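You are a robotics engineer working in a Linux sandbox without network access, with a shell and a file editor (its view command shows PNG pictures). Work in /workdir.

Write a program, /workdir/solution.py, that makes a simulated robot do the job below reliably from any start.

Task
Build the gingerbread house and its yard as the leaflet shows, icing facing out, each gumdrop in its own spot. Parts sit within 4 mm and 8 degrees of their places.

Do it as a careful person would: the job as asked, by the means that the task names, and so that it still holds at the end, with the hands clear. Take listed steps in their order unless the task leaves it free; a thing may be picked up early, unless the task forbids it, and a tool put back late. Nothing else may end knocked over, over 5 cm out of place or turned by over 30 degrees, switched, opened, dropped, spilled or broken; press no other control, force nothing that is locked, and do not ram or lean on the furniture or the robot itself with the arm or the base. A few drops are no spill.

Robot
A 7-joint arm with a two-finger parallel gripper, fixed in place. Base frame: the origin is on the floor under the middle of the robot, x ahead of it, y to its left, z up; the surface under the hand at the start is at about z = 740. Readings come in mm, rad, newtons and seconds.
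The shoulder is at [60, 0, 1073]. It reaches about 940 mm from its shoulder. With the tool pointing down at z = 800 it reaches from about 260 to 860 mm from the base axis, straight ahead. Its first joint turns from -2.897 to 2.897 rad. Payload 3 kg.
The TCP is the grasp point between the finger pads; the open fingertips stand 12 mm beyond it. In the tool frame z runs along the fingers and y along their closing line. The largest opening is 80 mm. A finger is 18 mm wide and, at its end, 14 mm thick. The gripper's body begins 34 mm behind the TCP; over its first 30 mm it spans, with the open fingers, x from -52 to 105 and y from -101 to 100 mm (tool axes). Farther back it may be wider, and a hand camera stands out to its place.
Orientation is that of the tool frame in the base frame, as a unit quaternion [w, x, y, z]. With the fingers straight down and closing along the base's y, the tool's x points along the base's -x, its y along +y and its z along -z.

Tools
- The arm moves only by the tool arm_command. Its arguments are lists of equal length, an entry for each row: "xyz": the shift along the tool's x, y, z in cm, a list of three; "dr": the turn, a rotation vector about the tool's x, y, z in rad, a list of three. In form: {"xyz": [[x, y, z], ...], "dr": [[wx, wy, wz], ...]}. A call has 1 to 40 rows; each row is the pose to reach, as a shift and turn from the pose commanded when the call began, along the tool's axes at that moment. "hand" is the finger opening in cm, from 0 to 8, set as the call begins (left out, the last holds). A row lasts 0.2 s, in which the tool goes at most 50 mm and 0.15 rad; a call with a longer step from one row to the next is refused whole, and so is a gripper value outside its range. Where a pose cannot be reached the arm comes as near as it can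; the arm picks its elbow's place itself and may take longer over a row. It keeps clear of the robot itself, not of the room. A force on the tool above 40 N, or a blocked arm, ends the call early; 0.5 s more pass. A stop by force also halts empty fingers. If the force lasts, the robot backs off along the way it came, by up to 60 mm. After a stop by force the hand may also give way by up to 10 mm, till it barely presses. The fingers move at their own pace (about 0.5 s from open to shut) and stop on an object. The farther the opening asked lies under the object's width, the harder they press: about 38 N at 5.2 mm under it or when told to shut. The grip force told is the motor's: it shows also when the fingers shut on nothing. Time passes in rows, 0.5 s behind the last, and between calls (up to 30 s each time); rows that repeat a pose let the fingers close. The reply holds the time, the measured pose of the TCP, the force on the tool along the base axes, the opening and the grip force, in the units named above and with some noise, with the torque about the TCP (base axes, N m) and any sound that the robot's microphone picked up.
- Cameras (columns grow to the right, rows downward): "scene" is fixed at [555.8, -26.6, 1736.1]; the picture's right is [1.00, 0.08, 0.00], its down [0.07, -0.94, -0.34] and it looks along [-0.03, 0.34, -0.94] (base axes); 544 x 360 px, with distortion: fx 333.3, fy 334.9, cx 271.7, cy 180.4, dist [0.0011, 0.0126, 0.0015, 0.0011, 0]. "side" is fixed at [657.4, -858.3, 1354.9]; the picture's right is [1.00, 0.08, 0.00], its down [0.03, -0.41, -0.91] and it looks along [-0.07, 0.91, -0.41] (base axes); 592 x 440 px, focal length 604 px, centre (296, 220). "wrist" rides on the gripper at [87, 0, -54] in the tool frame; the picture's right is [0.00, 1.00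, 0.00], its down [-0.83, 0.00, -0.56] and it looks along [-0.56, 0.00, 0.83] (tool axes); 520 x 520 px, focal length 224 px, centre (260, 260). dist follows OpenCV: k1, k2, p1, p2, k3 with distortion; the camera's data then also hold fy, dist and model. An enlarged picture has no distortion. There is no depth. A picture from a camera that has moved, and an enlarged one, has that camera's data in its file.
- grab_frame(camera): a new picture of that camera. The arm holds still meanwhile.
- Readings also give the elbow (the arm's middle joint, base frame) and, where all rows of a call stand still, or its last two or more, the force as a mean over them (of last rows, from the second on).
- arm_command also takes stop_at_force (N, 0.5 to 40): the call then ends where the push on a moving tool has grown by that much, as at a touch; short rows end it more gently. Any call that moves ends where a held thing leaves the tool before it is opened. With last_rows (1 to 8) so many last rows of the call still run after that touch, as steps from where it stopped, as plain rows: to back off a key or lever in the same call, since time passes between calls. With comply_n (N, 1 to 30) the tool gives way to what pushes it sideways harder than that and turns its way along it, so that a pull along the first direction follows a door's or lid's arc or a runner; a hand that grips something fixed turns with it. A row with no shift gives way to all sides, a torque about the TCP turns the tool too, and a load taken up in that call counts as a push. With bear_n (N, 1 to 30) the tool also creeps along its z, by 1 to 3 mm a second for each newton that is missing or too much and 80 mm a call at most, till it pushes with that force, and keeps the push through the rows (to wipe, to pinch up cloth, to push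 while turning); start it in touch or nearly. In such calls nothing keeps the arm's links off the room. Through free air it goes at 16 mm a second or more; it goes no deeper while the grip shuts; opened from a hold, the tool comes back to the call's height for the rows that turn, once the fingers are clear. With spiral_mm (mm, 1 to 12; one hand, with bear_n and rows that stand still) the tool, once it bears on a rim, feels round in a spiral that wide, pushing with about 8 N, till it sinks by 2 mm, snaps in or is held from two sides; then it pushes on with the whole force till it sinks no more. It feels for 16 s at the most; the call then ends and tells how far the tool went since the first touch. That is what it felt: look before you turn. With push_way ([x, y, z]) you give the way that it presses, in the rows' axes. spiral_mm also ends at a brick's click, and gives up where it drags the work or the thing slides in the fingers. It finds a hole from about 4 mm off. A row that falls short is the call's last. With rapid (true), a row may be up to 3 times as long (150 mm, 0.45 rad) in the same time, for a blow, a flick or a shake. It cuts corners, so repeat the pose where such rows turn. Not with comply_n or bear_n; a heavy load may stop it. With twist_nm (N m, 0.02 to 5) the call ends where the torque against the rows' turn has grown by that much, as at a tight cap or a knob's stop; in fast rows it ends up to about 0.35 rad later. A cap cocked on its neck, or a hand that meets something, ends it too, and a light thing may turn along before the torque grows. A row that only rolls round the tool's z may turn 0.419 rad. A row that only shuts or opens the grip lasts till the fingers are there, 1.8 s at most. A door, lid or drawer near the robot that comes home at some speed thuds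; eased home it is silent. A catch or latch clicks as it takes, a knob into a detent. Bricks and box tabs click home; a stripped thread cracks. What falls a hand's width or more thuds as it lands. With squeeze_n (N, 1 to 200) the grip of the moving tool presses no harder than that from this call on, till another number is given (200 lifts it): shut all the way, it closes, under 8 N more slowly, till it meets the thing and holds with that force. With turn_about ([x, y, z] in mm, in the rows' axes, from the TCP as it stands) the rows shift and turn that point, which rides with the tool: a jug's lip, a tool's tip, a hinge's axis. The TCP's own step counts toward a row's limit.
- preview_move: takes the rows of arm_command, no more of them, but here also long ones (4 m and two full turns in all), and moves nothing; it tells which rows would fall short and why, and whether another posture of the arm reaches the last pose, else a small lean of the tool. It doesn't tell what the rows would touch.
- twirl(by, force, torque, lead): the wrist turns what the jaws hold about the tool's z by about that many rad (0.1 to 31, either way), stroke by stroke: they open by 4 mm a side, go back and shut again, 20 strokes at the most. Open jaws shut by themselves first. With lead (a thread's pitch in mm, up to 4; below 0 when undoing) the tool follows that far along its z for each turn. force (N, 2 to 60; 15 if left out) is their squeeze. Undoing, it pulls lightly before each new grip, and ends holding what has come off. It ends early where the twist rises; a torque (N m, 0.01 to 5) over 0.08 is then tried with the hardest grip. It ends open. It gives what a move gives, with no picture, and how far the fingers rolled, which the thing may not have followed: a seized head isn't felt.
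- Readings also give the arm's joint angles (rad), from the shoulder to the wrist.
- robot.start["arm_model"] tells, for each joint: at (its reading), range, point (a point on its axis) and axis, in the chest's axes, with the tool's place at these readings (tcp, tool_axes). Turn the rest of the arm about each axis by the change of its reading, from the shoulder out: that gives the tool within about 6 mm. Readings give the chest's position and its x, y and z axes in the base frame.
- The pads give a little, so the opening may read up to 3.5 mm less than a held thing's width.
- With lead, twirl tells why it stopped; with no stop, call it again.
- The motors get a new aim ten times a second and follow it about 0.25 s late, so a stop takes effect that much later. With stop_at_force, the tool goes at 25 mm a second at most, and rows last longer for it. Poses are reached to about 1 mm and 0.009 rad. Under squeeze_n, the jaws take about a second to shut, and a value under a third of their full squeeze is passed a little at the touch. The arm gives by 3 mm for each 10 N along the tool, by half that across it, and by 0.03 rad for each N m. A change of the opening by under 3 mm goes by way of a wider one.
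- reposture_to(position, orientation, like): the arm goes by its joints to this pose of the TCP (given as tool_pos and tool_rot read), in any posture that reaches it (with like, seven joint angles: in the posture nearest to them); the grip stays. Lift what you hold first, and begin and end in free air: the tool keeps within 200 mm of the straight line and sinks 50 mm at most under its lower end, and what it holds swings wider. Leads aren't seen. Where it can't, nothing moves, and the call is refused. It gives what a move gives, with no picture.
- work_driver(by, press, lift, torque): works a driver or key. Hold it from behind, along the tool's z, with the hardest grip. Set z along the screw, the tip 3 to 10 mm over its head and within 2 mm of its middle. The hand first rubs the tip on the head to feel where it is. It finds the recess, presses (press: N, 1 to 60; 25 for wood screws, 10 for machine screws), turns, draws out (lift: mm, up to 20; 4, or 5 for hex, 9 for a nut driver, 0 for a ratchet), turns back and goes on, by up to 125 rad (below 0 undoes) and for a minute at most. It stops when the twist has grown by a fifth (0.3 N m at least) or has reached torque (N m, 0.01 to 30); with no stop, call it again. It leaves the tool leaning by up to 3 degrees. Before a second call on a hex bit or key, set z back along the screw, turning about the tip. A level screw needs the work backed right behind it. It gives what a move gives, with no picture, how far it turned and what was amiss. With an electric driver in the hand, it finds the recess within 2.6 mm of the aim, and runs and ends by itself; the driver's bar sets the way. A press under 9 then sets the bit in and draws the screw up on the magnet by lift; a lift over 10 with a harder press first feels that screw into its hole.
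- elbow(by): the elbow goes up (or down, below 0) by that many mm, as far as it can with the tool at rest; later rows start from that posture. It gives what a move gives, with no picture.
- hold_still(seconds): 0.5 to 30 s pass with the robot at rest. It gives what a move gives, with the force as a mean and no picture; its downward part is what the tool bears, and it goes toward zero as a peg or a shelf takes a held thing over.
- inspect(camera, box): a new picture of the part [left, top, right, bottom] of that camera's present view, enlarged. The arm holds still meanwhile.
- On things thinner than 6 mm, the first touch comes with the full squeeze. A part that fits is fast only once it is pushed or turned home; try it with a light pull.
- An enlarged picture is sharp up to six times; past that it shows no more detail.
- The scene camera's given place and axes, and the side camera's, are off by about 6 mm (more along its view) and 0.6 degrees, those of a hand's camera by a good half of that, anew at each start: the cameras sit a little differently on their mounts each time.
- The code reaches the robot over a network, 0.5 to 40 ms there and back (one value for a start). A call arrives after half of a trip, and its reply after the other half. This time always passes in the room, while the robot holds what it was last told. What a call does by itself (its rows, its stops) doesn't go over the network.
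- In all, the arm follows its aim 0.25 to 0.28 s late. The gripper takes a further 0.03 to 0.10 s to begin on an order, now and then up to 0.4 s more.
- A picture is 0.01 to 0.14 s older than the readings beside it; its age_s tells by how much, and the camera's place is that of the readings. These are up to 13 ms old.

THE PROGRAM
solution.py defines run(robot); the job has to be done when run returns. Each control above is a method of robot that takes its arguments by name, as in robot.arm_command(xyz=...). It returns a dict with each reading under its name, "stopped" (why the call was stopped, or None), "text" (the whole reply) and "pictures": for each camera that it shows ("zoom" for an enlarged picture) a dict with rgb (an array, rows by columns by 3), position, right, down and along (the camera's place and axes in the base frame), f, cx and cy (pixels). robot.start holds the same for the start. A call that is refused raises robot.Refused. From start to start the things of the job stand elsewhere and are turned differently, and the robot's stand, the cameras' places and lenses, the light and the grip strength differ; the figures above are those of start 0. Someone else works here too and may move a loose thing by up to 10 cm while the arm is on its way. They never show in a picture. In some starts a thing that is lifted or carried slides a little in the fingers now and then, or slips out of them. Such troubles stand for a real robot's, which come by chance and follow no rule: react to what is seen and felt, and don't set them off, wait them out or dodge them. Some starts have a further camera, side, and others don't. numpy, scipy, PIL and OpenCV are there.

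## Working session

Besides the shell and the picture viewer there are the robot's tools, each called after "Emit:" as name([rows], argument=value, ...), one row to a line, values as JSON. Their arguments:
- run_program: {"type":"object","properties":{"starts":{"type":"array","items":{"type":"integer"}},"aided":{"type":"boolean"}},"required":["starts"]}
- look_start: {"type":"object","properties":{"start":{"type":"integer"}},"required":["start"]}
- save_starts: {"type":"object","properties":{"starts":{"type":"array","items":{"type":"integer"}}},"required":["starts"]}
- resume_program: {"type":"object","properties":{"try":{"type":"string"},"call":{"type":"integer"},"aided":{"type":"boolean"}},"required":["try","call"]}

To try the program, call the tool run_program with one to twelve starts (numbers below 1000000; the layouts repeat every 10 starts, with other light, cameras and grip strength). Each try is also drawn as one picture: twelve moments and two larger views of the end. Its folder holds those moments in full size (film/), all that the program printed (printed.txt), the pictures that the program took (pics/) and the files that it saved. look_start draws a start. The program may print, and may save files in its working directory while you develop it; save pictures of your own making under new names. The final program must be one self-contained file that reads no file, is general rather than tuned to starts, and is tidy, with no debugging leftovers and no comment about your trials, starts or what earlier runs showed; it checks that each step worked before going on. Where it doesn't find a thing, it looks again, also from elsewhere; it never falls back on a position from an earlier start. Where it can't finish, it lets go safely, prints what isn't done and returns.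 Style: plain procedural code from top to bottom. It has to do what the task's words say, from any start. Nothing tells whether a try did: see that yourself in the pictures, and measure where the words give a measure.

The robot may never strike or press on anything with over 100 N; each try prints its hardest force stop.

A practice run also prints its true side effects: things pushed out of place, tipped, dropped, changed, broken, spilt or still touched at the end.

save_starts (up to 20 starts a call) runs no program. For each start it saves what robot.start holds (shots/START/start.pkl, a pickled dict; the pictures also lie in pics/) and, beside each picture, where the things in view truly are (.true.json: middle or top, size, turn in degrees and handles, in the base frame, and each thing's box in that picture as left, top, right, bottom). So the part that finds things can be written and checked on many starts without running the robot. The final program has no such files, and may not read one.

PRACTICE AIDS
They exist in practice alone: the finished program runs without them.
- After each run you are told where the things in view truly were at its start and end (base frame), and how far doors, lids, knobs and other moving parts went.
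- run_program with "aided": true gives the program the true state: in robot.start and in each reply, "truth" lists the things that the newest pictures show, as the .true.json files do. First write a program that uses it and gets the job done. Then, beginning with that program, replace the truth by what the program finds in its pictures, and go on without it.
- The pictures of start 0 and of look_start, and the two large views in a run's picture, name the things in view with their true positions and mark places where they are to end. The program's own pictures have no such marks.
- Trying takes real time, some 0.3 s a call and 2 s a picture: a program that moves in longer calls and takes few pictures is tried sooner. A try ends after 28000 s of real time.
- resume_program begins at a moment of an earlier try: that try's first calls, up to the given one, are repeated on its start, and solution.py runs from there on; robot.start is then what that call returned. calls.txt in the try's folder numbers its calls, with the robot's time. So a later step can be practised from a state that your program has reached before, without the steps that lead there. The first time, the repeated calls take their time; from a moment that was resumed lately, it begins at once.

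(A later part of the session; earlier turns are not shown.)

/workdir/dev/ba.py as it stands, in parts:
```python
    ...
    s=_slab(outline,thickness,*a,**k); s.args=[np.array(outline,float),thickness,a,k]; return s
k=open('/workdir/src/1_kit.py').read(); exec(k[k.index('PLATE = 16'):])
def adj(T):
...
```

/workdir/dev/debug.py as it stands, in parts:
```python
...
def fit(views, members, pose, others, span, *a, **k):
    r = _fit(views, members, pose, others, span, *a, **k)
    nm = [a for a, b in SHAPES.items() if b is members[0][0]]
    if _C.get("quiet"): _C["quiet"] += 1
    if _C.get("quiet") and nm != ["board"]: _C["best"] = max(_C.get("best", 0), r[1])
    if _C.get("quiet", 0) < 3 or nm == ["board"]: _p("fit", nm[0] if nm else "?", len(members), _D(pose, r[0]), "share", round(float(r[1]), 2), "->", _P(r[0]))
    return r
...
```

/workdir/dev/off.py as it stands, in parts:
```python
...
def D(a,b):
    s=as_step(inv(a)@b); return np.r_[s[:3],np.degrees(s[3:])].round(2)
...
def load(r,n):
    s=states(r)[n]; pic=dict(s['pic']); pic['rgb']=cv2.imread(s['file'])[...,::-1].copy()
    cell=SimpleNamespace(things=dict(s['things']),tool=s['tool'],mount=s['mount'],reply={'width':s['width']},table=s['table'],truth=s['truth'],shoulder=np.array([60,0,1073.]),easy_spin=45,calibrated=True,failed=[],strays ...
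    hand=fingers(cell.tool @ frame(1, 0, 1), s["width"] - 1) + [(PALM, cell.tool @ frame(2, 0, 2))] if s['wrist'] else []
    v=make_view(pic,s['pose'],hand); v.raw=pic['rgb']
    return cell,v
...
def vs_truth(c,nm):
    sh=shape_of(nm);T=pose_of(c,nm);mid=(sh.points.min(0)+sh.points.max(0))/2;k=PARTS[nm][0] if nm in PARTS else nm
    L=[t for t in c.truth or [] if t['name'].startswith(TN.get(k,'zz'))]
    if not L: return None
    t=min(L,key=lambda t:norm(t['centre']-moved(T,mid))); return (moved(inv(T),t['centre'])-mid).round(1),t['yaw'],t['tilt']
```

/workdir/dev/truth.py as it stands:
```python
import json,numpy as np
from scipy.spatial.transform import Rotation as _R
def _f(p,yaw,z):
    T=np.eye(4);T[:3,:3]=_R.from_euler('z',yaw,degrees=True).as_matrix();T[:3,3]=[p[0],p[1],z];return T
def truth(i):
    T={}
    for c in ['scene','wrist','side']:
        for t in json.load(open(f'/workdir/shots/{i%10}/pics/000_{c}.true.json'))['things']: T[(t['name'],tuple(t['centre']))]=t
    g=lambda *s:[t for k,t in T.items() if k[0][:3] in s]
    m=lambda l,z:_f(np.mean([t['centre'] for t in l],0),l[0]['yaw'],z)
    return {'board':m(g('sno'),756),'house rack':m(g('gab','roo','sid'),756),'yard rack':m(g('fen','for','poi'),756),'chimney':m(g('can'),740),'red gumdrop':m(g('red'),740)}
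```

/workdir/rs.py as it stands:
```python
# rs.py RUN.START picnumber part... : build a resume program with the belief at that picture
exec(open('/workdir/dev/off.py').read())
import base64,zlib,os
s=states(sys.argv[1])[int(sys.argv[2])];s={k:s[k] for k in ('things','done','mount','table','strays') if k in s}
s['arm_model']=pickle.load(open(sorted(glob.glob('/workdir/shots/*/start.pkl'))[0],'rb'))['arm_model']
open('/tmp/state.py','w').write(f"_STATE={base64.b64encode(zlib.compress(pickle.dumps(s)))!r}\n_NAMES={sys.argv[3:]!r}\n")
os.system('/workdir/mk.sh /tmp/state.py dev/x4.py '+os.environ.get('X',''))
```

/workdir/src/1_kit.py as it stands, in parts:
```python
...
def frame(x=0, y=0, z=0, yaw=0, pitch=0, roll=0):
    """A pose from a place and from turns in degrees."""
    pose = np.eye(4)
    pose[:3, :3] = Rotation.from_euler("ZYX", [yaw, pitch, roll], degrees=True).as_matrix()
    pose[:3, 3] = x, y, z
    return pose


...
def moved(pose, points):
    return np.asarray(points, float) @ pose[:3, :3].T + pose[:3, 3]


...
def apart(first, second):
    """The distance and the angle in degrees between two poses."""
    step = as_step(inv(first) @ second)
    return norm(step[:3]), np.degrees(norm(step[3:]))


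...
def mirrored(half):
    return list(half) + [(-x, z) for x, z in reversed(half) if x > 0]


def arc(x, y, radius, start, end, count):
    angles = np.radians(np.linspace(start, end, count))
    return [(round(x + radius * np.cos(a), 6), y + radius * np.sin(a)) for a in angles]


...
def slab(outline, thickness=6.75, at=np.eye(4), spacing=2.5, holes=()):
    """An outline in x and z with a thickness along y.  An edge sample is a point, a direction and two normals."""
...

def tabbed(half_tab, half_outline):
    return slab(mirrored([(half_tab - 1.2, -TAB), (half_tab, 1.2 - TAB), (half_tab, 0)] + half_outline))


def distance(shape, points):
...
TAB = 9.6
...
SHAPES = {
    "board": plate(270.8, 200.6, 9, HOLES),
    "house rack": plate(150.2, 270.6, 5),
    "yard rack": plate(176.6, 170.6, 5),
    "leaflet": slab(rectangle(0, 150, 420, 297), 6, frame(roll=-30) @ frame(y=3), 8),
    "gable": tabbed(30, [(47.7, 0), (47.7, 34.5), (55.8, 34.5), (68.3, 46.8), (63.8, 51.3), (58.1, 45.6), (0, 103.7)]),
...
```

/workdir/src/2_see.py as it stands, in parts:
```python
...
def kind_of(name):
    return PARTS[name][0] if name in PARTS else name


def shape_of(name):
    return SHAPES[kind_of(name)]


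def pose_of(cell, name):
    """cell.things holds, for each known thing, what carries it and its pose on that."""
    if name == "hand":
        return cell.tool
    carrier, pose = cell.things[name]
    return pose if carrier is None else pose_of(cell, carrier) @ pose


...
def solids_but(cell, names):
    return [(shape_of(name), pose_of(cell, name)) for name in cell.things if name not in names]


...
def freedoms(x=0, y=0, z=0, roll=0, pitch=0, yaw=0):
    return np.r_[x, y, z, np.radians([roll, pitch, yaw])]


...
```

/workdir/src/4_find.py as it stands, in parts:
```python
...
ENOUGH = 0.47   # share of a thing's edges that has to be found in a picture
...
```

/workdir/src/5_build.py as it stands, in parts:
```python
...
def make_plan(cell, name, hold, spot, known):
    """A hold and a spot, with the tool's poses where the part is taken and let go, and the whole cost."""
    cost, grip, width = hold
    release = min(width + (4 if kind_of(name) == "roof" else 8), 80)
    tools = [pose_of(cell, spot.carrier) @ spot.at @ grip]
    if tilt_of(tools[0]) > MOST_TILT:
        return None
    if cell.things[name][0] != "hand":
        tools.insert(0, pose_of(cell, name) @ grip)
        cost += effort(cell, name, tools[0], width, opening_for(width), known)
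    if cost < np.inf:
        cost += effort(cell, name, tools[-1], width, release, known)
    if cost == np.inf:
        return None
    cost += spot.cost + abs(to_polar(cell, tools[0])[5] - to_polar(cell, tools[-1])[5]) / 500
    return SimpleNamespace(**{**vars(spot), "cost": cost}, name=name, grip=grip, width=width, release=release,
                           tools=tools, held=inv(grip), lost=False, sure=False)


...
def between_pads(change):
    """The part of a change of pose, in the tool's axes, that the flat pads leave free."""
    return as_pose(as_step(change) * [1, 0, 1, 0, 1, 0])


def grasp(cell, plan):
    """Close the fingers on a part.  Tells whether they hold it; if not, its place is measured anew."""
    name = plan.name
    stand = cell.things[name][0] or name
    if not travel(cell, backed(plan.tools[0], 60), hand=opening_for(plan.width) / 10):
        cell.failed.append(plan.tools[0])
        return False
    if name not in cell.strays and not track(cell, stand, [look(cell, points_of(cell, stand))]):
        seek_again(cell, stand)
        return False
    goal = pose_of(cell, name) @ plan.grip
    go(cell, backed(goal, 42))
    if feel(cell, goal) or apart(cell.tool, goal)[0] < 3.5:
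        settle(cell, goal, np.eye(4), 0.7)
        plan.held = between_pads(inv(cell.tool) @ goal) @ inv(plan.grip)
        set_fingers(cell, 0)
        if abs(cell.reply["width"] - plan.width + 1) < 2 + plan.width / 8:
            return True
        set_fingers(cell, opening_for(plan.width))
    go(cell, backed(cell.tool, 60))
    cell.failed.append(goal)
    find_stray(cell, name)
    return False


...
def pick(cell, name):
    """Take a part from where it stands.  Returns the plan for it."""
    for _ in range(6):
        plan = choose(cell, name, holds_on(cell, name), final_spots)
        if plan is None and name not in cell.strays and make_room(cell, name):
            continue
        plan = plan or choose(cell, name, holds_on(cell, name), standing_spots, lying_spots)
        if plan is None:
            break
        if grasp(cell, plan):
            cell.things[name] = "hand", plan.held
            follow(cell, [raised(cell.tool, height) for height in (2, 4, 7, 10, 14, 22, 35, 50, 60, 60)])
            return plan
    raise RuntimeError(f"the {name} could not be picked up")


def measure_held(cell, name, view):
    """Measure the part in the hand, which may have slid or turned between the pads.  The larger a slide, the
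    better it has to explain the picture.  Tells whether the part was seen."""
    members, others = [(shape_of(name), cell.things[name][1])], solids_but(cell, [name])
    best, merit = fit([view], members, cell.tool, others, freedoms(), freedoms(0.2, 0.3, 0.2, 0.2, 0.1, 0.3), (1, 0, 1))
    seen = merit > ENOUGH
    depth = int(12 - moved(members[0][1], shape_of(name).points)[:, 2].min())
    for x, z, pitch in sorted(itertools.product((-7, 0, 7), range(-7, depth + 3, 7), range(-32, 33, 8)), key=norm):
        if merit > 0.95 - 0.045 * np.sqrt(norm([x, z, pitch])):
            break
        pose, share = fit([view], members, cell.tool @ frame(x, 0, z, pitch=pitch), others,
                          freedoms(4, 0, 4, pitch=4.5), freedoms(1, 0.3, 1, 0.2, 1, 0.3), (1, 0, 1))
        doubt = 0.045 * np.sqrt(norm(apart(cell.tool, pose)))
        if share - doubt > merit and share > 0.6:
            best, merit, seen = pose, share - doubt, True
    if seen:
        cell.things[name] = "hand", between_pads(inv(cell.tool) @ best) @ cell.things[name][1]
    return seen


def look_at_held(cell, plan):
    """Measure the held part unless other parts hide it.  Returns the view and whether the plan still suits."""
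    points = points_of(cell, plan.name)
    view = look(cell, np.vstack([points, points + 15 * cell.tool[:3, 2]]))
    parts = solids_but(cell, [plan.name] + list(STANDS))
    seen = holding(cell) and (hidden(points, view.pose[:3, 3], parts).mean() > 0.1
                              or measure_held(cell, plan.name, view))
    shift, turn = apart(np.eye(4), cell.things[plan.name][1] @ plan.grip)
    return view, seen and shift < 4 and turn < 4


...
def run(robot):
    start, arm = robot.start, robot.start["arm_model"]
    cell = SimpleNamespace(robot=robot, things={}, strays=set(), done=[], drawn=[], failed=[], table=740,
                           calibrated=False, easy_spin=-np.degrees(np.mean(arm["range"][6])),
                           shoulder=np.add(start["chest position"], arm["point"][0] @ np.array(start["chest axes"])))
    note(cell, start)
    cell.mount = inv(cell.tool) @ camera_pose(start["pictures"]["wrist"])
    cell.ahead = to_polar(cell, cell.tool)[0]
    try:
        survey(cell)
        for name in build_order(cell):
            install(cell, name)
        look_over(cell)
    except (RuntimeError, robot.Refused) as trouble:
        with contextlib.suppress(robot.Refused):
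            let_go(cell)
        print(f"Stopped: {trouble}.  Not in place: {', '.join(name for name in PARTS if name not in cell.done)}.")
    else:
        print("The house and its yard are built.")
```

View /workdir/v/m.png

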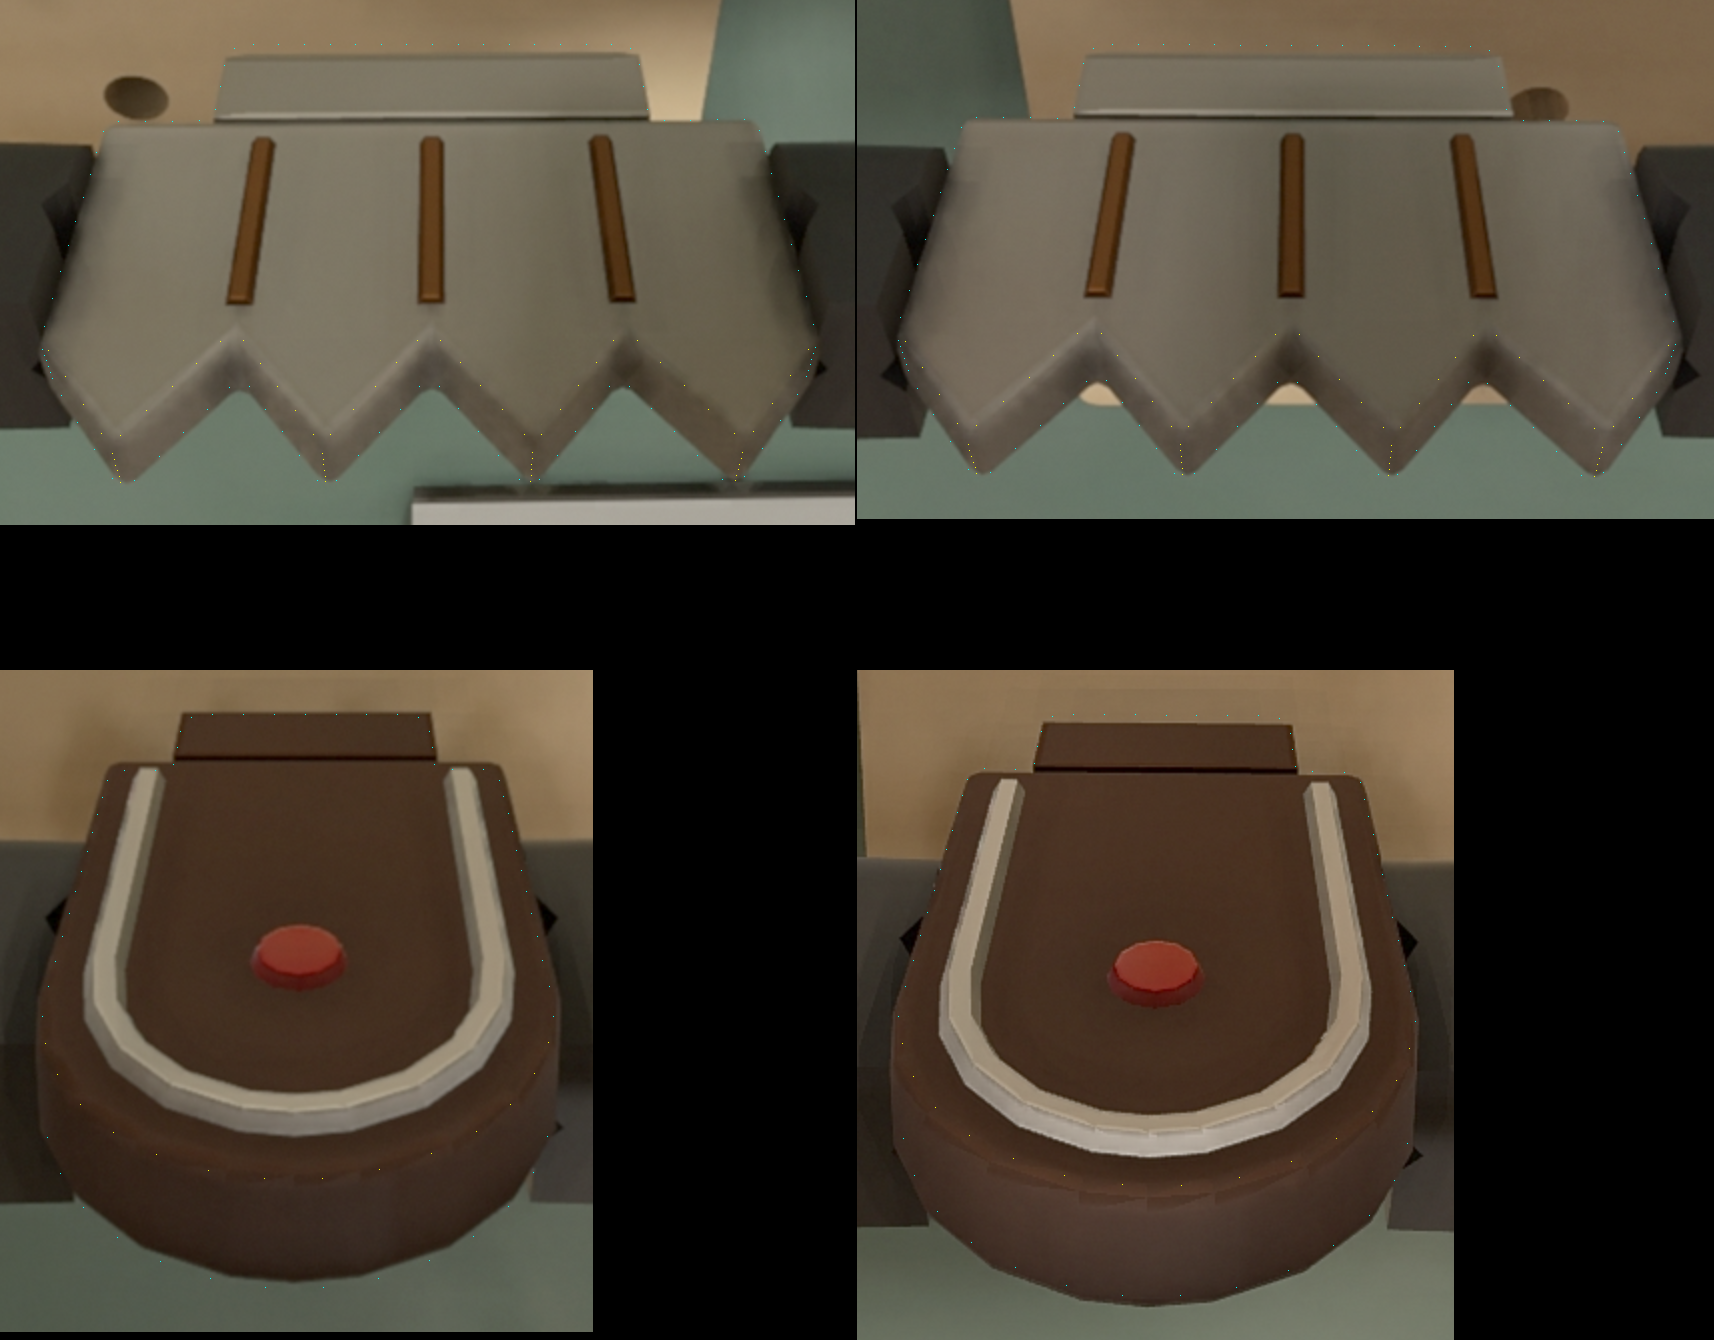

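```bash
cd /workdir && cat > dev/ih5.py <<'E'
exec(open('/workdir/dev/off.py').read())
import re,collections
def cases(runs,first=True):
    out=[]
    for d in sorted(sum([glob.glob(f'/workdir/runs/{r:03d}_*') for r in runs],[])):
        r=f"{int(d.split('/')[-1][:3])}.{d.split('start')[1]}";k=0
        for l in open(d+'/log.txt'):
            if '>pick' in l: nm=l.split('>pick')[1].strip();k=0;out.append((r,nm,[]))
            if 'INHAND' in l: out[-1][2].append(int(l.split()[0]))
    return [o for o in out if o[2]]
if __name__=='__main__':
    kinds=sys.argv[1].split(',')
    C=[(r,nm,ns[0]) for r,nm,ns in cases([22,23]) if kind_of(nm) in kinds]
    L=[(r,nm,n,*load(r,n)) for r,nm,n in C]
    L=[x for x in L if (vs_truth(x[3],x[1]) is not None and norm(vs_truth(x[3],x[1])[0])<2)]
    for cut in map(float,sys.argv[2:]):
        def tabbed(h,o): return slab(mirrored([(h,cut-TAB),(h,0)]+o))
        SHAPES['door']=tabbed(10, [(14.7, 0)] + arc(0, 27.8, 14.7, 0, 90, 9))
        SHAPES['fence']=tabbed(20, [(29.8, 0), (29.8, 21.6), (22.5, 30), (15, 21), (7.5, 30), (0, 21)])
        R=collections.defaultdict(list)
        for r,nm,n,c,v in L:
            b=c.things[nm]
            mem,oth=[(shape_of(nm),b[1])],solids_but(c,[nm])
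            p0,s0=fit([v],mem,c.tool,oth,freedoms(),freedoms(0.2,0.3,0.2,0.2,0.1,0.3),(1,0,1))
            p1,s1=fit([v],mem,c.tool,oth,freedoms(4,0,4,pitch=4.5),freedoms(1,0.3,1,0.2,1,0.3),(1,0,1))
            R[kind_of(nm),round(c.reply['width'],-1)].append([s0,s1,*D(c.tool,p1)[::2]])
        for k,x in R.items(): print(cut,k,len(x),np.mean(x,0),np.std(x,0))
E
OMP_NUM_THREADS=1 python3 dev/ih5.py door,fence 0 0.6 0.9 1.2 1.5
```

```text
0.0 ('door', 30.0) 14 [ 0.71  0.88  1.24 -1.15 -1.27] [0.12 0.03 0.41 0.26 0.42]
0.0 ('fence', 60.0) 26 [ 0.64  0.79  0.34 -0.59 -2.12] [0.08 0.02 0.39 0.48 0.59]
0.6 ('door', 30.0) 14 [ 0.84  0.91  1.11 -0.94 -0.83] [0.05 0.04 0.43 0.26 0.36]
0.6 ('fence', 60.0) 26 [ 0.77  0.81  0.24 -0.5  -0.82] [0.08 0.03 0.4  0.49 1.26]
0.9 ('door', 30.0) 14 [ 0.88  0.91  1.01 -0.82 -0.61] [0.03 0.04 0.43 0.27 0.34]
0.9 ('fence', 60.0) 26 [ 0.79  0.8   0.15 -0.45  0.08] [0.04 0.02 0.41 0.51 1.43]
1.2 ('door', 30.0) 14 [ 0.89  0.91  0.89 -0.69 -0.37] [0.03 0.03 0.4  0.25 0.28]
1.2 ('fence', 60.0) 26 [ 0.76  0.79  0.08 -0.39  0.74] [0.05 0.02 0.44 0.55 1.69]
1.5 ('door', 30.0) 14 [ 0.88  0.9   0.81 -0.57 -0.13] [0.04 0.02 0.41 0.25 0.26]
1.5 ('fence', 60.0) 26 [ 0.73  0.77  0.09 -0.37  1.35] [0.06 0.03 0.43 0.53 1.88]
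```

```bash
cd /workdir && cat > dev/ih6.py <<'E'
__name__='x'
exec(open('/workdir/dev/ih5.py').read())
kind=sys.argv[1]
C=[(r,nm,ns[0]) for r,nm,ns in cases([22,23]) if kind_of(nm)==kind]
L=[(r,nm,n,*load(r,n)) for r,nm,n in C]
L=[x for x in L if (vs_truth(x[3],x[1]) is not None and norm(vs_truth(x[3],x[1])[0])<2)][:16]
def tabbed(h,o,cut=.9,t=6.75): return slab(mirrored([(h,cut-TAB),(h,0)]+o),t)
def ev(tag,sh):
    SHAPES[kind]=sh;R=[]
    for r,nm,n,c,v in L:
        b=c.things[nm]
        mem,oth=[(shape_of(nm),b[1])],solids_but(c,[nm])
        p0,s0=fit([v],mem,c.tool,oth,freedoms(),freedoms(0.2,0.3,0.2,0.2,0.1,0.3),(1,0,1))
        p1,s1=fit([v],mem,c.tool,oth,freedoms(4,0,4,pitch=4.5),freedoms(1,0.3,1,0.2,1,0.3),(1,0,1))
        R.append([s0,s1,*D(c.tool,p1)[::2]])
    print(tag,len(R),np.mean(R,0),np.std(R,0),flush=True)
if kind=='door':
    for w,h,t in ((14.7,27.8,6.75),(14.85,27.8,6.75),(15,27.8,6.75),(14.85,28,6.75),(14.85,27.6,6.75),(14.85,27.8,7)):
        ev((w,h,t),tabbed(10, [(w, 0)] + arc(0, h, w, 0, 90, 9),t=t))
else:
    for w,s,tip,val in ((29.8,21.6,30,21),(29.8,21.6,29.6,21),(29.8,21.6,30.4,21),(29.8,21.6,30,20.5),(29.8,21.6,30,21.5),(29.8,21,30,21),(30,21.6,30,21),(29.8,21,29.6,20.5)):
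        ev((w,s,tip,val),tabbed(20, [(w, 0), (w, s), (22.5, tip), (15, val), (7.5, tip), (0, val)]))
E
export OMP_NUM_THREADS=1; python3 dev/ih6.py door > /tmp/a & python3 dev/ih6.py fence; wait; cat /tmp/a
```

```text
(29.8, 21.6, 30, 21) 16 [ 0.78  0.8   0.27 -0.53 -0.14] [0.05 0.02 0.31 0.49 1.63]
(29.8, 21.6, 29.6, 21) 16 [ 0.82  0.86  0.31 -0.72  0.43] [0.07 0.03 0.32 0.47 1.49]
(29.8, 21.6, 30.4, 21) 16 [ 0.73  0.74  0.17 -0.32 -0.51] [0.03 0.02 0.48 0.52 1.43]
(29.8, 21.6, 30, 20.5) 16 [ 0.73  0.75  0.18 -0.61  0.31] [0.05 0.04 0.32 0.57 1.49]
(29.8, 21.6, 30, 21.5) 16 [ 0.81  0.85  0.37 -0.38 -0.79] [0.05 0.02 0.31 0.45 1.34]
(29.8, 21, 30, 21) 16 [ 0.77  0.79  0.22 -0.51 -0.07] [0.04 0.03 0.52 0.54 1.57]
(30, 21.6, 30, 21) 16 [ 0.77  0.8   0.03 -0.39  0.31] [0.05 0.02 0.41 0.52 1.84]
(29.8, 21, 29.6, 20.5) 16 [ 0.72  0.77  0.3  -0.89  0.81] [0.06 0.03 0.41 0.52 1.57]
(14.7, 27.8, 6.75) 14 [ 0.88  0.91  1.01 -0.82 -0.61] [0.03 0.04 0.43 0.27 0.34]
(14.85, 27.8, 6.75) 14 [ 0.91  0.91  0.24 -0.24 -0.29] [0.02 0.04 0.49 0.33 0.36]
(15, 27.8, 6.75) 14 [ 0.91  0.9  -0.51  0.32  0.02] [0.03 0.05 0.58 0.41 0.39]
(14.85, 28, 6.75) 14 [ 0.89  0.9   0.21 -0.14 -0.45] [0.03 0.05 0.52 0.35 0.39]
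(14.85, 27.6, 6.75) 14 [ 0.91  0.91  0.28 -0.36 -0.14] [0.02 0.05 0.51 0.35 0.36]
(14.85, 27.8, 7) 14 [ 0.88  0.9   0.08 -0.14 -0.5 ] [0.04 0.04 0.45 0.31 0.32]
```

```bash
cd /workdir && sed -i 's/for w,s,tip,val in .*/for w,s,tip,val in ((29.9,22,29.6,21.6),(29.9,22,29.6,22),(29.9,22,29.3,21.6),(29.9,21.6,29.6,21.6),(30,22,29.6,22),(29.9,22,29.3,22),(29.9,22,30,22)):/' dev/ih6.py; OMP_NUM_THREADS=1 python3 dev/ih6.py fence
```

```text
(29.9, 22, 29.6, 21.6) 16 [ 0.87  0.9   0.24 -0.41 -0.12] [0.08 0.02 0.25 0.42 1.13]
(29.9, 22, 29.6, 22) 16 [ 0.83  0.87  0.39 -0.39 -0.82] [0.06 0.03 0.28 0.42 1.25]
(29.9, 22, 29.3, 21.6) 16 [ 0.86  0.89  0.13 -0.5   0.14] [0.08 0.03 0.32 0.4  1.34]
(29.9, 21.6, 29.6, 21.6) 16 [ 0.84  0.88  0.54 -0.61 -0.66] [0.07 0.02 0.32 0.45 1.54]
(30, 22, 29.6, 22) 16 [ 0.83  0.86  0.27 -0.29 -0.59] [0.07 0.03 0.28 0.4  1.02]
(29.9, 22, 29.3, 22) 16 [ 0.83  0.85  0.25 -0.46  0.02] [0.06 0.02 0.26 0.41 1.17]
(29.9, 22, 30, 22) 16 [ 0.79  0.86  0.5  -0.21 -1.68] [0.08 0.03 0.3  0.44 1.12]
```

```bash
cd /workdir && cp -r src /tmp/src_023 && python3 - <<'E'
import re
p='src/1_kit.py';s=open(p).read()
s=s.replace('''def tabbed(half_tab, half_outline):
    return slab(mirrored([(half_tab - 1.2, -TAB), (half_tab, 1.2 - TAB), (half_tab, 0)] + half_outline))
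''','''def tabbed(half_tab, half_outline):
    """A part with a tab, less the tab's chamfered tip."""
    return slab(mirrored([(half_tab, 0.9 - TAB), (half_tab, 0)] + half_outline))
''')
s=s.replace('tabbed(10, [(14.7, 0)] + arc(0, 27.8, 14.7, 0, 90, 9))','tabbed(10, [(14.9, 0)] + arc(0, 27.7, 14.9, 0, 90, 9))')
s=s.replace('[(29.8, 0), (29.8, 21.6), (22.5, 30), (15, 21), (7.5, 30), (0, 21)]','[(29.9, 0), (29.9, 22), (22.5, 29.6), (15, 21.6), (7.5, 29.6), (0, 21.6)]')
open(p,'w').write(s)
p='src/5_build.py';s=open(p).read()
a=s.index('def measure_held');b=s.index('def look_at_held')
s=s[:a]+'''def measure_held(cell, name, view):
    """Measure the part in the hand, which may have slid or turned between the pads.  It is taken to be as it was
    gripped or last seen; the larger a slide, the better it has to explain the picture.  Tells whether it was seen."""
    held, others = cell.things[name][1], solids_but(cell, [name])

    def fit_from(slide, span, play):
        return fit([view], [(shape_of(name), held)], cell.tool @ slide, others, span, play, (1, 0, 1))

    first, last = (fit_from(slide, freedoms(), freedoms(0.2, 0.3, 0.2, 0.2, 0.1, 0.3))
                   for slide in (cell.gripped @ inv(held), np.eye(4)))
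    best, merit = first if first[1] > last[1] - 0.04 else last
    seen = merit > ENOUGH
    depth = int(12 - moved(held, shape_of(name).points)[:, 2].min())
    for x, z, pitch in sorted(itertools.product((-7, 0, 7), range(-7, depth + 3, 7), range(-32, 33, 8)), key=norm):
        if merit > 0.95 - 0.045 * np.sqrt(norm([x, z, pitch])):
            break
        pose, share = fit_from(frame(x, 0, z, pitch=pitch), freedoms(4, 0, 4, pitch=4.5),
                               freedoms(1, 0.3, 1, 0.2, 1, 0.3))
        shift, turn = apart(cell.tool, pose)
        doubt = 0.045 * np.sqrt(np.hypot(shift, turn)) + 0.02 * np.clip(turn - 1, 0, 3)
        if share - doubt > merit and share > 0.6:
            best, merit, seen = pose, share - doubt, True
    if seen:
        cell.things[name] = "hand", between_pads(inv(cell.tool) @ best) @ held
    return seen


'''+s[b:]
s=s.replace("plan.held = between_pads","cell.gripped = between_pads").replace('"hand", plan.held','"hand", cell.gripped').replace("tools=tools, held=inv(grip), lost","tools=tools, lost")
s=s.replace("calibrated=False, easy_spin","calibrated=False, gripped=None, easy_spin")
open(p,'w').write(s)
E
grep -n "plan.held\|gripped" src/*.py dev/*.py rs.py | cut -c1-170
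cat > dev/ih7.py <<'E'
__name__='x'
exec(open('/workdir/dev/ih5.py').read())
C=cases([int(x) for x in sys.argv[1].split(',')])[int(sys.argv[2])::2]
def err(c,nm):
    t=vs_truth(c,nm)
    if t is None or norm(t[0])>30: return None
    tl=np.degrees(np.arccos(pose_of(c,nm)[2,2]))
    return np.r_[t[0],round(tl-t[2],1)]
E0=collections.defaultdict(list)
for r,nm,ns in C:
    held=None
    for n in ns:
        c,v=load(r,n)
        if held is None: g=held=c.things[nm][1]
        c.gripped=g;c.things[nm]='hand',held
        ok=measure_held(c,nm,v); held=c.things[nm][1]
        e=err(c,nm)
        if e is not None:
            E0[kind_of(nm)].append(e)
            if norm(e[:3])>2.2 or abs(e[3])>1.7 or not ok: print(r,nm,n,ok,e,D(np.eye(4),held@inv(g))[::2],flush=True)
for k,x in E0.items(): print(k,len(x),np.median(np.abs(x),0),np.sqrt(np.mean(np.square(x),0)))
E
export OMP_NUM_THREADS=1; time (python3 dev/ih7.py 22,23 0 > /tmp/a & python3 dev/ih7.py 22,23 1; wait; cat /tmp/a)
```

```text
src/5_build.py:76:    """Where a part can stand to be gripped anew.  A wall that lay flat is held by its top and its tab,
src/5_build.py:236:        cell.gripped = between_pads(inv(cell.tool) @ goal) @ inv(plan.grip)
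src/5_build.py:284:            cell.things[name] = "hand", cell.gripped
src/5_build.py:292:    gripped or last seen; the larger a slide, the better it has to explain the picture.  Tells whether it was seen."""
src/5_build.py:299:                   for slide in (cell.gripped @ inv(held), np.eye(4)))
src/5_build.py:412:    A part that will not go into its place is stood where it can be gripped anew."""
src/5_build.py:510:                           calibrated=False, gripped=None, easy_spin=-np.degrees(np.mean(arm["range"][6])),
22.30 right stick 422 True [-0.6 -0.5 -0.3  2.5] [0.45 0.73 2.37]
gable 104 [0.2 0.2 0.5 0.2] [0.31 0.31 0.67 0.26]
wall 29 [0.3 0.2 0.6 0.2] [0.38 0.35 0.68 0.29]
roof 40 [0.3 0.2 0.3 0.3] [0.35 0.36 0.45 0.47]
chimney 21 [0.4 0.2 0.3 0.5] [0.41 0.29 0.48 0.57]
pointed tree 21 [0.3 0.3 0.4 0.5] [0.37 0.38 0.67 0.61]
stick 21 [0.2 0.3 0.3 0.2] [0.36 0.33 0.41 0.61]
fence 40 [0.2 0.3 0.5 0.2] [0.28 0.37 0.66 0.35]
door 10 [0.15 0.9  0.15 0.5 ] [0.23 0.78 0.3  0.56]
gumdrop 16 [0.3  0.3  0.2  0.25] [0.4  0.35 0.34 0.6 ]
forked tree 18 [0.3 0.2 0.6 0.2] [0.37 0.28 0.7  0.27]
22.31 right roof 311 True [-0.8  0.1 -2.1  0.3] [ 1.24 -2.13 -0.34]
22.37 left wall 95 True [-0.9 -0.5 -2.4 -0.7] [ 0.39 -1.83 -0.55]
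23.33 chimney 332 True [-0.1 -0.   0.5  8.9] [-1.65  1.04  9.95]
23.35 right wall 123 True [-0.3  0.9 -0.2 -1.8] [-0.2  12.01 -0.17]
23.39 red gumdrop 263 True [-0.6 -0.   0.1 -2.8] [-0.2  -0.5  -0.01]
23.39 red gumdrop 265 True [-0.3 -0.1  0.  -2.8] [-0.23 -0.5  -0.01]
23.39 red gumdrop 268 True [-0.2 -0.9  0.3 -2.5] [-0.29 -0.45 -0.02]
23.43 red gumdrop 264 True [ 0.7 -0.1  0.5 -1.8] [ 0.34 -1.43 -1.5 ]
23.43 red gumdrop 268 True [ 0.9 -0.1  0.2 -1.8] [ 0.42 -1.68 -1.5 ]
23.43 red gumdrop 271 True [ 0.5  0.5 -0.  -2.5] [ 0.55 -1.76 -1.49]
23.43 red gumdrop 279 True [ 0.8 -0.2 -0.5 -2.5] [ 0.69 -1.84 -1.49]
23.43 chimney 366 True [-2.2 -0.3  1.1  0.3] [-1.08  0.3  -0.11]
23.43 chimney 369 True [-2.4 -0.4  1.1  0.1] [-1.16  0.38 -0.12]
gable 56 [0.2  0.2  0.55 0.2 ] [0.33 0.33 0.65 0.26]
wall 30 [0.3  0.25 0.6  0.2 ] [0.35 0.37 0.79 0.47]
door 18 [0.1 0.5 0.4 0.2] [0.21 0.53 0.49 0.45]
gumdrop 24 [0.3  0.3  0.2  0.75] [0.41 0.37 0.33 1.38]
roof 40 [0.3 0.2 0.4 0.2] [0.4  0.29 0.65 0.35]
forked tree 22 [0.3  0.2  0.8  0.45] [0.45 0.34 1.03 0.5 ]
stick 23 [0.3 0.3 0.2 0.3] [0.42 0.39 0.4  0.46]
fence 44 [0.25 0.3  0.5  0.3 ] [0.31 0.39 0.65 0.39]
chimney 19 [0.2 0.3 0.3 0.6] [0.86 0.39 0.46 2.12]
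pointed tree 16 [0.35 0.25 0.3  0.5 ] [0.52 0.37 0.39 0.75]
real	0m57.539s
user	1m33.567s
sys	0m0.404s
```

```bash
cd /workdir && python3 lg.py 23.35 454 556 | cut -c1-180
```

```text
454 . 3 [653.8 86.0 772.6] F [-0.1 0.0 -0.2] w 59.1 {h0.0} 
455 . 10 [653.0 85.6 833.3] F [0.4 0.3 -0.7] w 59.6 T[-0.2 -0.3 -0.4] 0
455 >place left fence 
456 INHAND [0.33 0. -0.51 -0. -2.65 -0. ] best share 0.77 fits 109
457 . 23 [385.9 257.6 817.0] F [-0.9 0.3 -0.1] w 59.6 T[-0.2 0. -0.6] 2
458 INHAND [0.11 0. 0.05 0. 0.01 0. ] best share 0.76 fits 36
459 fit board 17 [-0.46 -0. 0.17] share 0.66 
460 . 7 [384.7 261.8 792.9] F [-0.1 0.2 -0.1] w 59.6 {s5} T[0.1 0.2 -0.5] 3
461 INHAND [0.09 0. -0.13 -0. 0.03 0. ] best share 0.77 fits 30
462 fit board 17 [0.12 0.05 -0.06] share 0.68 
463 . 3 [386.7 260.1 786.4] F [-0.5 -0.3 1.0] w 59.6 {s5} T[0.3 0. -1.1] 3
466 <settle True [0.06 -0.02 -0.12 -0.03 -0.18 -0.22] n=3
467 . 5 [385.9 260.5 780.1] F [0.7 0.2 -1.0] w 59.6 {s5} STOP 5 T[-0.3 0.3 -0.8] 3 
468 . 5 [386.1 260.9 774.9] F [0.2 -0.2 -0.3] w 59.6 {s9} T[-0.1 -0.1 -0.6] 3
469 . 6 [386.3 260.6 772.5] F [0.5 -0.6 0.9] w 59.6 {s7} STOP 4 T[-0.5 -0.1 -0.2] 3 
470 . 3 [386.3 260.6 772.5] F [0.1 0.1 0.9] w 67.5 {h6.8} T[0.3 -0.7 4.8] 11 
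471 . 6 [386.9 261.2 823.8] F [-0.5 -0.5 0.0] w 67.5
472 fit board 18 [0.37 -0.16 0.06] share 0.67 
472 fit fence 1 [-1.54 1.09 0.23 -1.33 -0.66 0.58] share 0.35 
473 . 6 [390.0 259.8 1028.0] F [-0.8 -0.7 0.0] w 67.5
474 . reposture_to [387.0 261.2 1030.5] F [1.2 -1.2 -0.5] w 67.5 {'position': [386.9 261.2 1030.1674509554998] 'orientation': [5.683507318947878e-17 -0.3721136272944775 0.928187183
475 . 5 [329.5 212.5 1030.9] F [0.2 0.9 -0.5] w 67.5 
476 fit board 18 [-0.5 -0.12 -0.1 ] share 0.71 
476 fit fence 1 [-1.74 1.09 0.12 -4.13 -1. 0.78] share 0.32 
477 . 16 [429.5 206.6 1027.4] F [0.7 0.3 -0.8] w 67.5 
478 fit board 18 [0.62 0.03 0.04] share 0.71 
478 fit fence 1 [0.03 0.29 0.02 0.22 0.03 0.24] share 0.6 
478 >pick right fence
479 <choose right fence cost 3.5 grip [0. 0. 17. -90. 0. 180.] board 0.0 True
480 . 21 [711.4 18.6 833.6] F [0.0 0.1 0.5] w 73.6 {h7.4}
481 fit yard rack 2 [-0.16 0.71 0.08] share 0.8 
482 . 2 [713.4 19.6 813.2] F [0.1 -0.4 -0.9] w 73.6
483 . 12 [715.3 18.7 776.2] F [0.1 -0.8 -0.2] w 73.6 {s5}
484 <settle True [-0.98 0.36 -0.73 0.02 0.26 -0.16] n=1
485 . 3 [714.3 20.1 773.8] F [-0.1 -0.6 -0.4] w 59.4 {h0.0} 
486 . 10 [713.7 17.6 834.3] F [0.3 0.4 0.2] w 59.4 T[-0. 0.1 0.2] 1
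486 >place right fence 
487 INHAND [0.81 0. -0.77 -0. -2.52 -0. ] best share 0.78 fits 101
488 . 22 [463.0 183.2 816.3] F [0.3 0.3 0.8] w 59.4 T[-0.5 -0.6 -5.6] 2
489 INHAND [-0.02 0. 4.8 -0. 0.11 0. ] best share 0.78 fits 131
490 fit board 18 [-0.08 0.53 -0.01] share 0.6 
491 . 3 [463.2 183.3 824.4] F [0.2 -0.8 -0.5] w 59.4 T[0.1 0.1 -0.9] 2
492 <choose right fence cost 3.7 grip [0. 2. 21.7 -90. -2.7 180. ] board 0.0 True
493 . 14 [463.5 179.6 821.5] F [-0.2 0.1 0.3] w 59.4 T[0.2 -0.3 -1. ] 3
494 INHAND [0.02 0. -0.04 -0. 0.01 -0. ] best share 0.78 fits 29
495 fit board 18 [-0.03 0.18 -0.02] share 0.6 
496 . 7 [461.5 181.9 799.4] F [-0.5 0.5 -0.4] w 59.4 {s5} T[-0.4 0.4 -0.9] 3
497 INHAND [-0.03 0. -0.01 0. 0.01 -0. ] best share 0.77 fits 36
498 fit board 18 [0.03 -0.31 0.13] share 0.61 
499 . 3 [462.2 179.4 793.5] F [-0.3 0.5 0.1] w 59.4 {s5} T[0.2 0.1 -1. ] 3
500 <settle True [0.09 -0.01 0.64 -0.19 -0.01 0.13] n=1
501 . 4 [462.9 181.0 783.5] F [-0.2 0.2 0.1] w 59.4 {s5} T[-0.5 -0.1 -0. ] 3
502 . 8 [462.5 181.6 778.7] F [-0.6 -0.4 1.2] w 59.4 {s7} STOP 7 T[0.2 -0.2 -1.2] 3 
503 . 3 [462.5 181.6 778.7] F [0.7 0.8 0.6] w 68.4 {h6.8} T[0.2 -0.2 -1.2] 0 
504 . 6 [461.9 180.7 827.5] F [0.2 0.0 -0.1] w 68.4
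505 fit board 19 [0.05 0.26 -0.24] share 0.6 
505 fit fence 1 [-0.47 0.37 0.09 -0.26 -0.42 -0.23] share 0.55 
505 >look_over
506 . 21 [472.0 318.0 1031.4] F [-0.2 -0.4 -1.1] w 40.5 {h4} 
508 . 15 [444.9 220.4 1029.9] F [0.5 0.0 -0.2] w 40.5 {h4} 
510 . 16 [543.0 198.6 1029.2] F [-0.3 -0.9 -0.4] w 40.5 {h4} 
512 . 15 [566.2 292.6 1030.9] F [0.9 -0.4 -0.4] w 40.5 {h4} 
513 fit board 19 [-0.34 -0.18 0. ] share 0.63 
513 fit gable 1 [0.02 0.08 -0.08 0.5 0.02 -0.08] share 0.63 
513 fit gable 1 [0.33 -0.62 -0.28 -0.42 -0.24 -0.03] share 0.63 
513 fit door 1 [-0.97 -0.66 -0.14 0.13 0.37 0.41] share 0.63 
513 fit gumdrop 1 [-0.59 -0.07 -0.13 3.04 -0.26 -0.02] share 0.88 
513 fit gumdrop 1 [-0.51 -0.48 -0.41 0.72 -0.09 -0.02] share 0.9 
513 fit gumdrop 1 [-0.28 0.27 -0.8 -0.05 0.25 -0.01] share 0.91 
513 fit gumdrop 1 [0.73 -0.67 -0.83 -0.1 0.27 0.01] share 0.92 
513 fit roof 1 [-0.35 0.31 0.01 0.6 0.06 0.3 ] share 0.73 
513 fit roof 1 [0.44 0.07 -0.01 0.29 -0.23 -0.16] share 0.74 
513 fit chimney 1 [-0.33 -0.2 -0.23 -0.03 1.21 -0.26] share 0.66 
513 fit forked tree 1 [-0.34 -0.26 -0.16 -0.07 0.26 -0.09] share 0.69 
513 fit pointed tree 1 [0.15 -0.04 -0.12 0.04 -0.09 0.42] share 0.69 
513 fit stick 1 [0.3 -0.52 0.03 0.24 0.14 0.02] share 0.73 
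513 fit stick 1 [0.79 0.22 -0.42 0.49 -0.03 -0.02] share 0.72 
513 fit fence 1 [-1.4 -0.22 1.71 1.98 -1.36 -0.52] share 0.31 
513 fit fence 1 [-0.36 0.37 0.1 0.95 -0.02 0.48] share 0.68 
513 >find_stray left fence
514 . 38 [340.3 313.7 1028.5] F [-0.4 -0.1 -0.7] w 40.5 {h4} 
516 . 16 [329.3 216.7 1031.9] F [0.7 0.1 0.4] w 40.5 {h4} 
518 . 16 [430.2 204.5 1030.9] F [0.2 0.3 -0.5] w 40.5 {h4} 
520 . 2 [430.1 204.7 1030.9] F [0.1 0.7 -0.2] w 40.5
521 . reposture_to [430.4 204.9 1030.5] F [-0.4 -0.8 -0.5] w 40.5 {'position': [430.20000000000005 204.50000000000003 1030.1674509554998] 'orientation': [-2.6449120903342004e-17 0.
522 . 15 [440.0 303.7 1029.6] F [0.0 0.4 0.5] w 40.5 {h4} 
523 fit board 18 [0.41 -0.54 0.05] share 0.67 
523 >locate left fence _ _ _
523 fit fence 1 [-0.28 -0.13 -3.88 2.97 2.38 -2.17] share 0.52 
523 fit fence 1 [0.01 0.18 -0.07 0.75 0.07 -0.24] share 0.52 
523 fit fence 1 [-0.05 0.89 0.28 3.36 -0.09 -0.12] share 0.56 
523 fit fence 1 [0.53 3.09 -4.94 1.75 0.31 1.2 ] share 0.32 
523 fit fence 1 [-0.03 0.29 1.01 -0.45 -1.92 3.28] share 0.31 
523 fit fence 1 [0.01 -0.14 -0.78 0.33 1.02 -1.48] share 0.31 
523 fit fence 1 [-2.51 -0.26 -4.36 6.76 0.03 2.72] share 0.4 
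523 fit fence 1 [-0.06 0.16 -0.09 0.87 -0.2 -0.03] share 0.4 
523 fit fence 1 [0. 0.04 0.05 0.15 0.17 0.03] share 0.4 
523 fit fence 1 [0.76 1.93 0.27 3.29 0.44 -0.29] share 0.24 
523 fit fence 1 [0.44 0.68 2.76 4.88 7.61 -4.24] share 0.25 
523 fit fence 1 [-0.29 2.13 -3.78 -1.29 0.39 -1.05] share 0.25 
523 fit fence 1 [-0.27 2.81 0.22 1.67 1.11 -0.21] share 0.27 
523 fit fence 1 [-0.31 -0.39 1.99 -4.87 4.7 1.76] share 0.27 
523 fit fence 1 [0.34 -0.14 -1.36 0.62 -1.63 -0.53] share 0.27 
523 fit fence 1 [-0.24 1.77 -1.01 -0.32 5.76 -0.6 ] share 0.31 
523 fit fence 1 [-0.06 -0.23 0.67 1.06 0.79 -0.85] share 0.3 
523 fit fence 1 [-0.13 -0.13 0.39 0.2 -0.04 -0.62] share 0.3 
523 fit fence 1 [2.37 1.45 4.21 3.31 -3.3 1.62] share 0.22 
523 fit fence 1 [0.02 1. -0.91 7.3 -3.85 0.81] share 0.21 
523 fit fence 1 [-0.87 -0.28 0.21 4.25 -0.44 1.75] share 0.24 
523 fit fence 1 [-2.27 1.3 1.36 -8.64 0.24 4.19] share 0.27 
523 fit fence 1 [0.27 -0.5 -2.82 -5.02 -6.25 5.43] share 0.28 
523 fit fence 1 [0.1 -0.43 -0.5 0.48 0.16 -0.28] share 0.27 
523 fit fence 1 [-3.6 -0.35 5.12 -4.46 4.23 3.46] share 0.35 
523 fit fence 1 [-0.6 2.43 1.24 -6.49 0.83 -1.85] share 0.49 
523 fit fence 1 [0.02 0.7 0.04 -1.62 0.06 -1.18] share 0.51 
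523 fit fence 1 [2.46 0.25 -4.82 4.49 0.77 -1.65] share 0.35 
523 fit fence 1 [1.15 1.35 -0.7 4.85 -3.96 -0.91] share 0.38 
523 fit fence 1 [0.25 0.58 -1.23 2.14 -1.28 0.67] share 0.45 
523 fit fence 1 [2.47 -4.31 2.58 -6.04 -2.7 -2.2 ] share 0.21 
523 fit fence 1 [0.08 0.39 -0.14 -4.67 1.1 -5.65] share 0.21 
523 fit fence 1 [0.32 -0.57 -0.52 0.32 -1.45 -0.23] share 0.21 
523 fit fence 1 [3.48 -2.93 2.83 8.88 -0.73 3.09] share 0.25 
523 fit fence 1 [0.04 -0.93 -0.59 4.88 0.83 1.42] share 0.27 
523 fit fence 1 [-0.03 0.08 -0.19 -0.03 -0.34 0.01] share 0.27 
523 fit fence 1 [0.35 -1.62 0.22 3.93 -6.95 0.7 ] share 0.31 
523 fit fence 1 [0.68 0.56 -0.89 3.91 -6.87 -2.26] share 0.41 
523 fit fence 1 [-0.13 0.14 -2.07 0.21 -0.6 -0.32] share 0.4 
523 fit fence 1 [-1.43 -2.61 -4.16 -3.23 -1.27 -1.32] share 0.31 
523 fit fence 1 [1.55 0.77 0.89 -6.73 -10.72 2.51] share 0.63 
523 fit fence 1 [-0. 0.04 0.02 0.18 -0.1 -0.03] share 0.63 
523 fit fence 1 [-1.74 1.36 -0.57 -2.74 -3.13 4.15] share 0.19 
523 fit fence 1 [-0.21 0.07 -1.79 -9.56 -4.21 7.9 ] share 0.18 
523 fit fence 1 [4.15 3.83 -1.02 -5.26 -5.97 1.19] share 0.23 
523 fit fence 1 [1.6 6.48 0.93 7.53 3.45 -0.67] share 0.2 
523 fit fence 1 [0.66 1.76 0.99 12.2 1.5 0.41] share 0.27 
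523 fit fence 1 [0.35 0.02 -0.12 2.75 -0.42 2.28] share 0.29 
523 fit fence 1 [0.01 -0.45 5.91 0.87 -10.69 -0.04] share 0.63 
523 fit fence 1 [-0.03 0.01 -0.05 -0.03 -0.17 0.02] share 0.63 
523 fit fence 1 [0. 0. 0.01 -0.01 -0.02 0. ] share 0.63 
523 fit fence 1 [-0. 0. 0.] share 0.0 
523 fit fence 1 [-0. 0. 0.] share 0.0 
523 fit fence 1 [-0. 0. 0.] share 0.0 
523 <locate [386.2 258.1 762.2 -46.8 -10.9 0.8]
523 <find_stray False
523 >pick left fence
524 <choose left fence cost 5.7 grip [0. 0. 17. -90. 0. 180.] board 0.0 True
525 . 33 [375.2 268.8 836.6] F [1.1 -0.6 0.0] w 74.3 {h7.4}
526 . 2 [378.5 264.9 820.6] F [-0.4 0.6 0.1] w 74.3
527 . 12 [384.3 260.7 779.6] F [0.1 0.2 0.4] w 74.3 {s5}
527 <settle True [-0.61 -0.14 -0.68 -0.07 0.04 0.16] n=0
528 . 3 [384.3 260.5 779.5] F [0.1 0.4 0.3] w 59.8 {h0.0} 
529 . 10 [385.3 262.6 840.2] F [0.1 0.4 -0.1] w 59.8 T[0.1 -0.1 -0.9] 10
529 >place left fence 
530 INHAND [-0.41 0. 0.59 0. -1.55 0. ] best share 0.77 fits 91
531 . 15 [382.4 256.3 820.0] F [-0.5 0.5 -0.6] w 59.7 T[-0.1 -0.3 -3.9] 0
532 INHAND [0.26 0. 3.56 0. -1.86 0. ] best share 0.72 fits 137
533 fit board 18 [-0.35 0.41 0.14] share 0.65 
534 . 2 [383.7 257.3 822.0] F [-1.1 -0.1 0.2] w 59.8 T[-0.3 -0.5 -0.3] 0
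535 <choose left fence cost 3.5 grip [0. 0.7 21.8 -90. -3.5 -180. ] board 0.0 True
536 . 14 [386.8 259.6 821.1] F [0.6 -0.3 0.5] w 59.8 T[-0.2 -0.2 -0.5] 3
537 INHAND [0.1 0. 0. -0. 0.02 0. ] best share 0.77 fits 32
538 fit board 18 [-0.04 -0.18 -0.06] share 0.66 
539 . 7 [384.7 259.8 800.5] F [-0.3 -0.2 -0.3] w 59.8 {s5} T[0.1 -0.3 0.1] 3
540 INHAND [-0.05 0. -0.08 0. -0.01 -0. ] best share 0.79 fits 29
541 fit board 18 [0.2 -0.03 -0.05] share 0.66 
542 . 4 [385.0 258.7 794.5] F [0.5 0.0 -0.3] w 59.8 {s5} T[-0.2 -0.5 -1. ] 3
543 <settle True [0.17 0.01 0.82 -0.11 -0.05 -0.27] n=1
544 . 4 [386.4 259.8 785.5] F [-1.2 0.2 -0.3] w 59.8 {s5} STOP 4 T[0.3 -0.1 -1. ] 2 
545 . 5 [386.6 259.8 781.1] F [-0.9 0.5 0.3] w 59.8 {s9} T[0.2 -0.3 -0.6] 3
546 . 6 [386.5 259.7 778.6] F [-0.7 0.5 -0.1] w 59.8 {s7} STOP 5 T[0.2 -0.1 -0.1] 2 
547 . 3 [386.3 259.0 778.6] F [0.1 -0.1 0.4] w 68.3 {h6.8} T[-0.9 -0.2 -1.1] 0 
548 . 6 [386.4 258.9 829.2] F [0.9 -0.4 0.2] w 68.3
549 fit board 19 [0.12 -0.21 0.04] share 0.67 
549 fit fence 1 [0.48 0.38 0.28 0.83 -0.56 -0.1 ] share 0.73 
549 <look_over None
```

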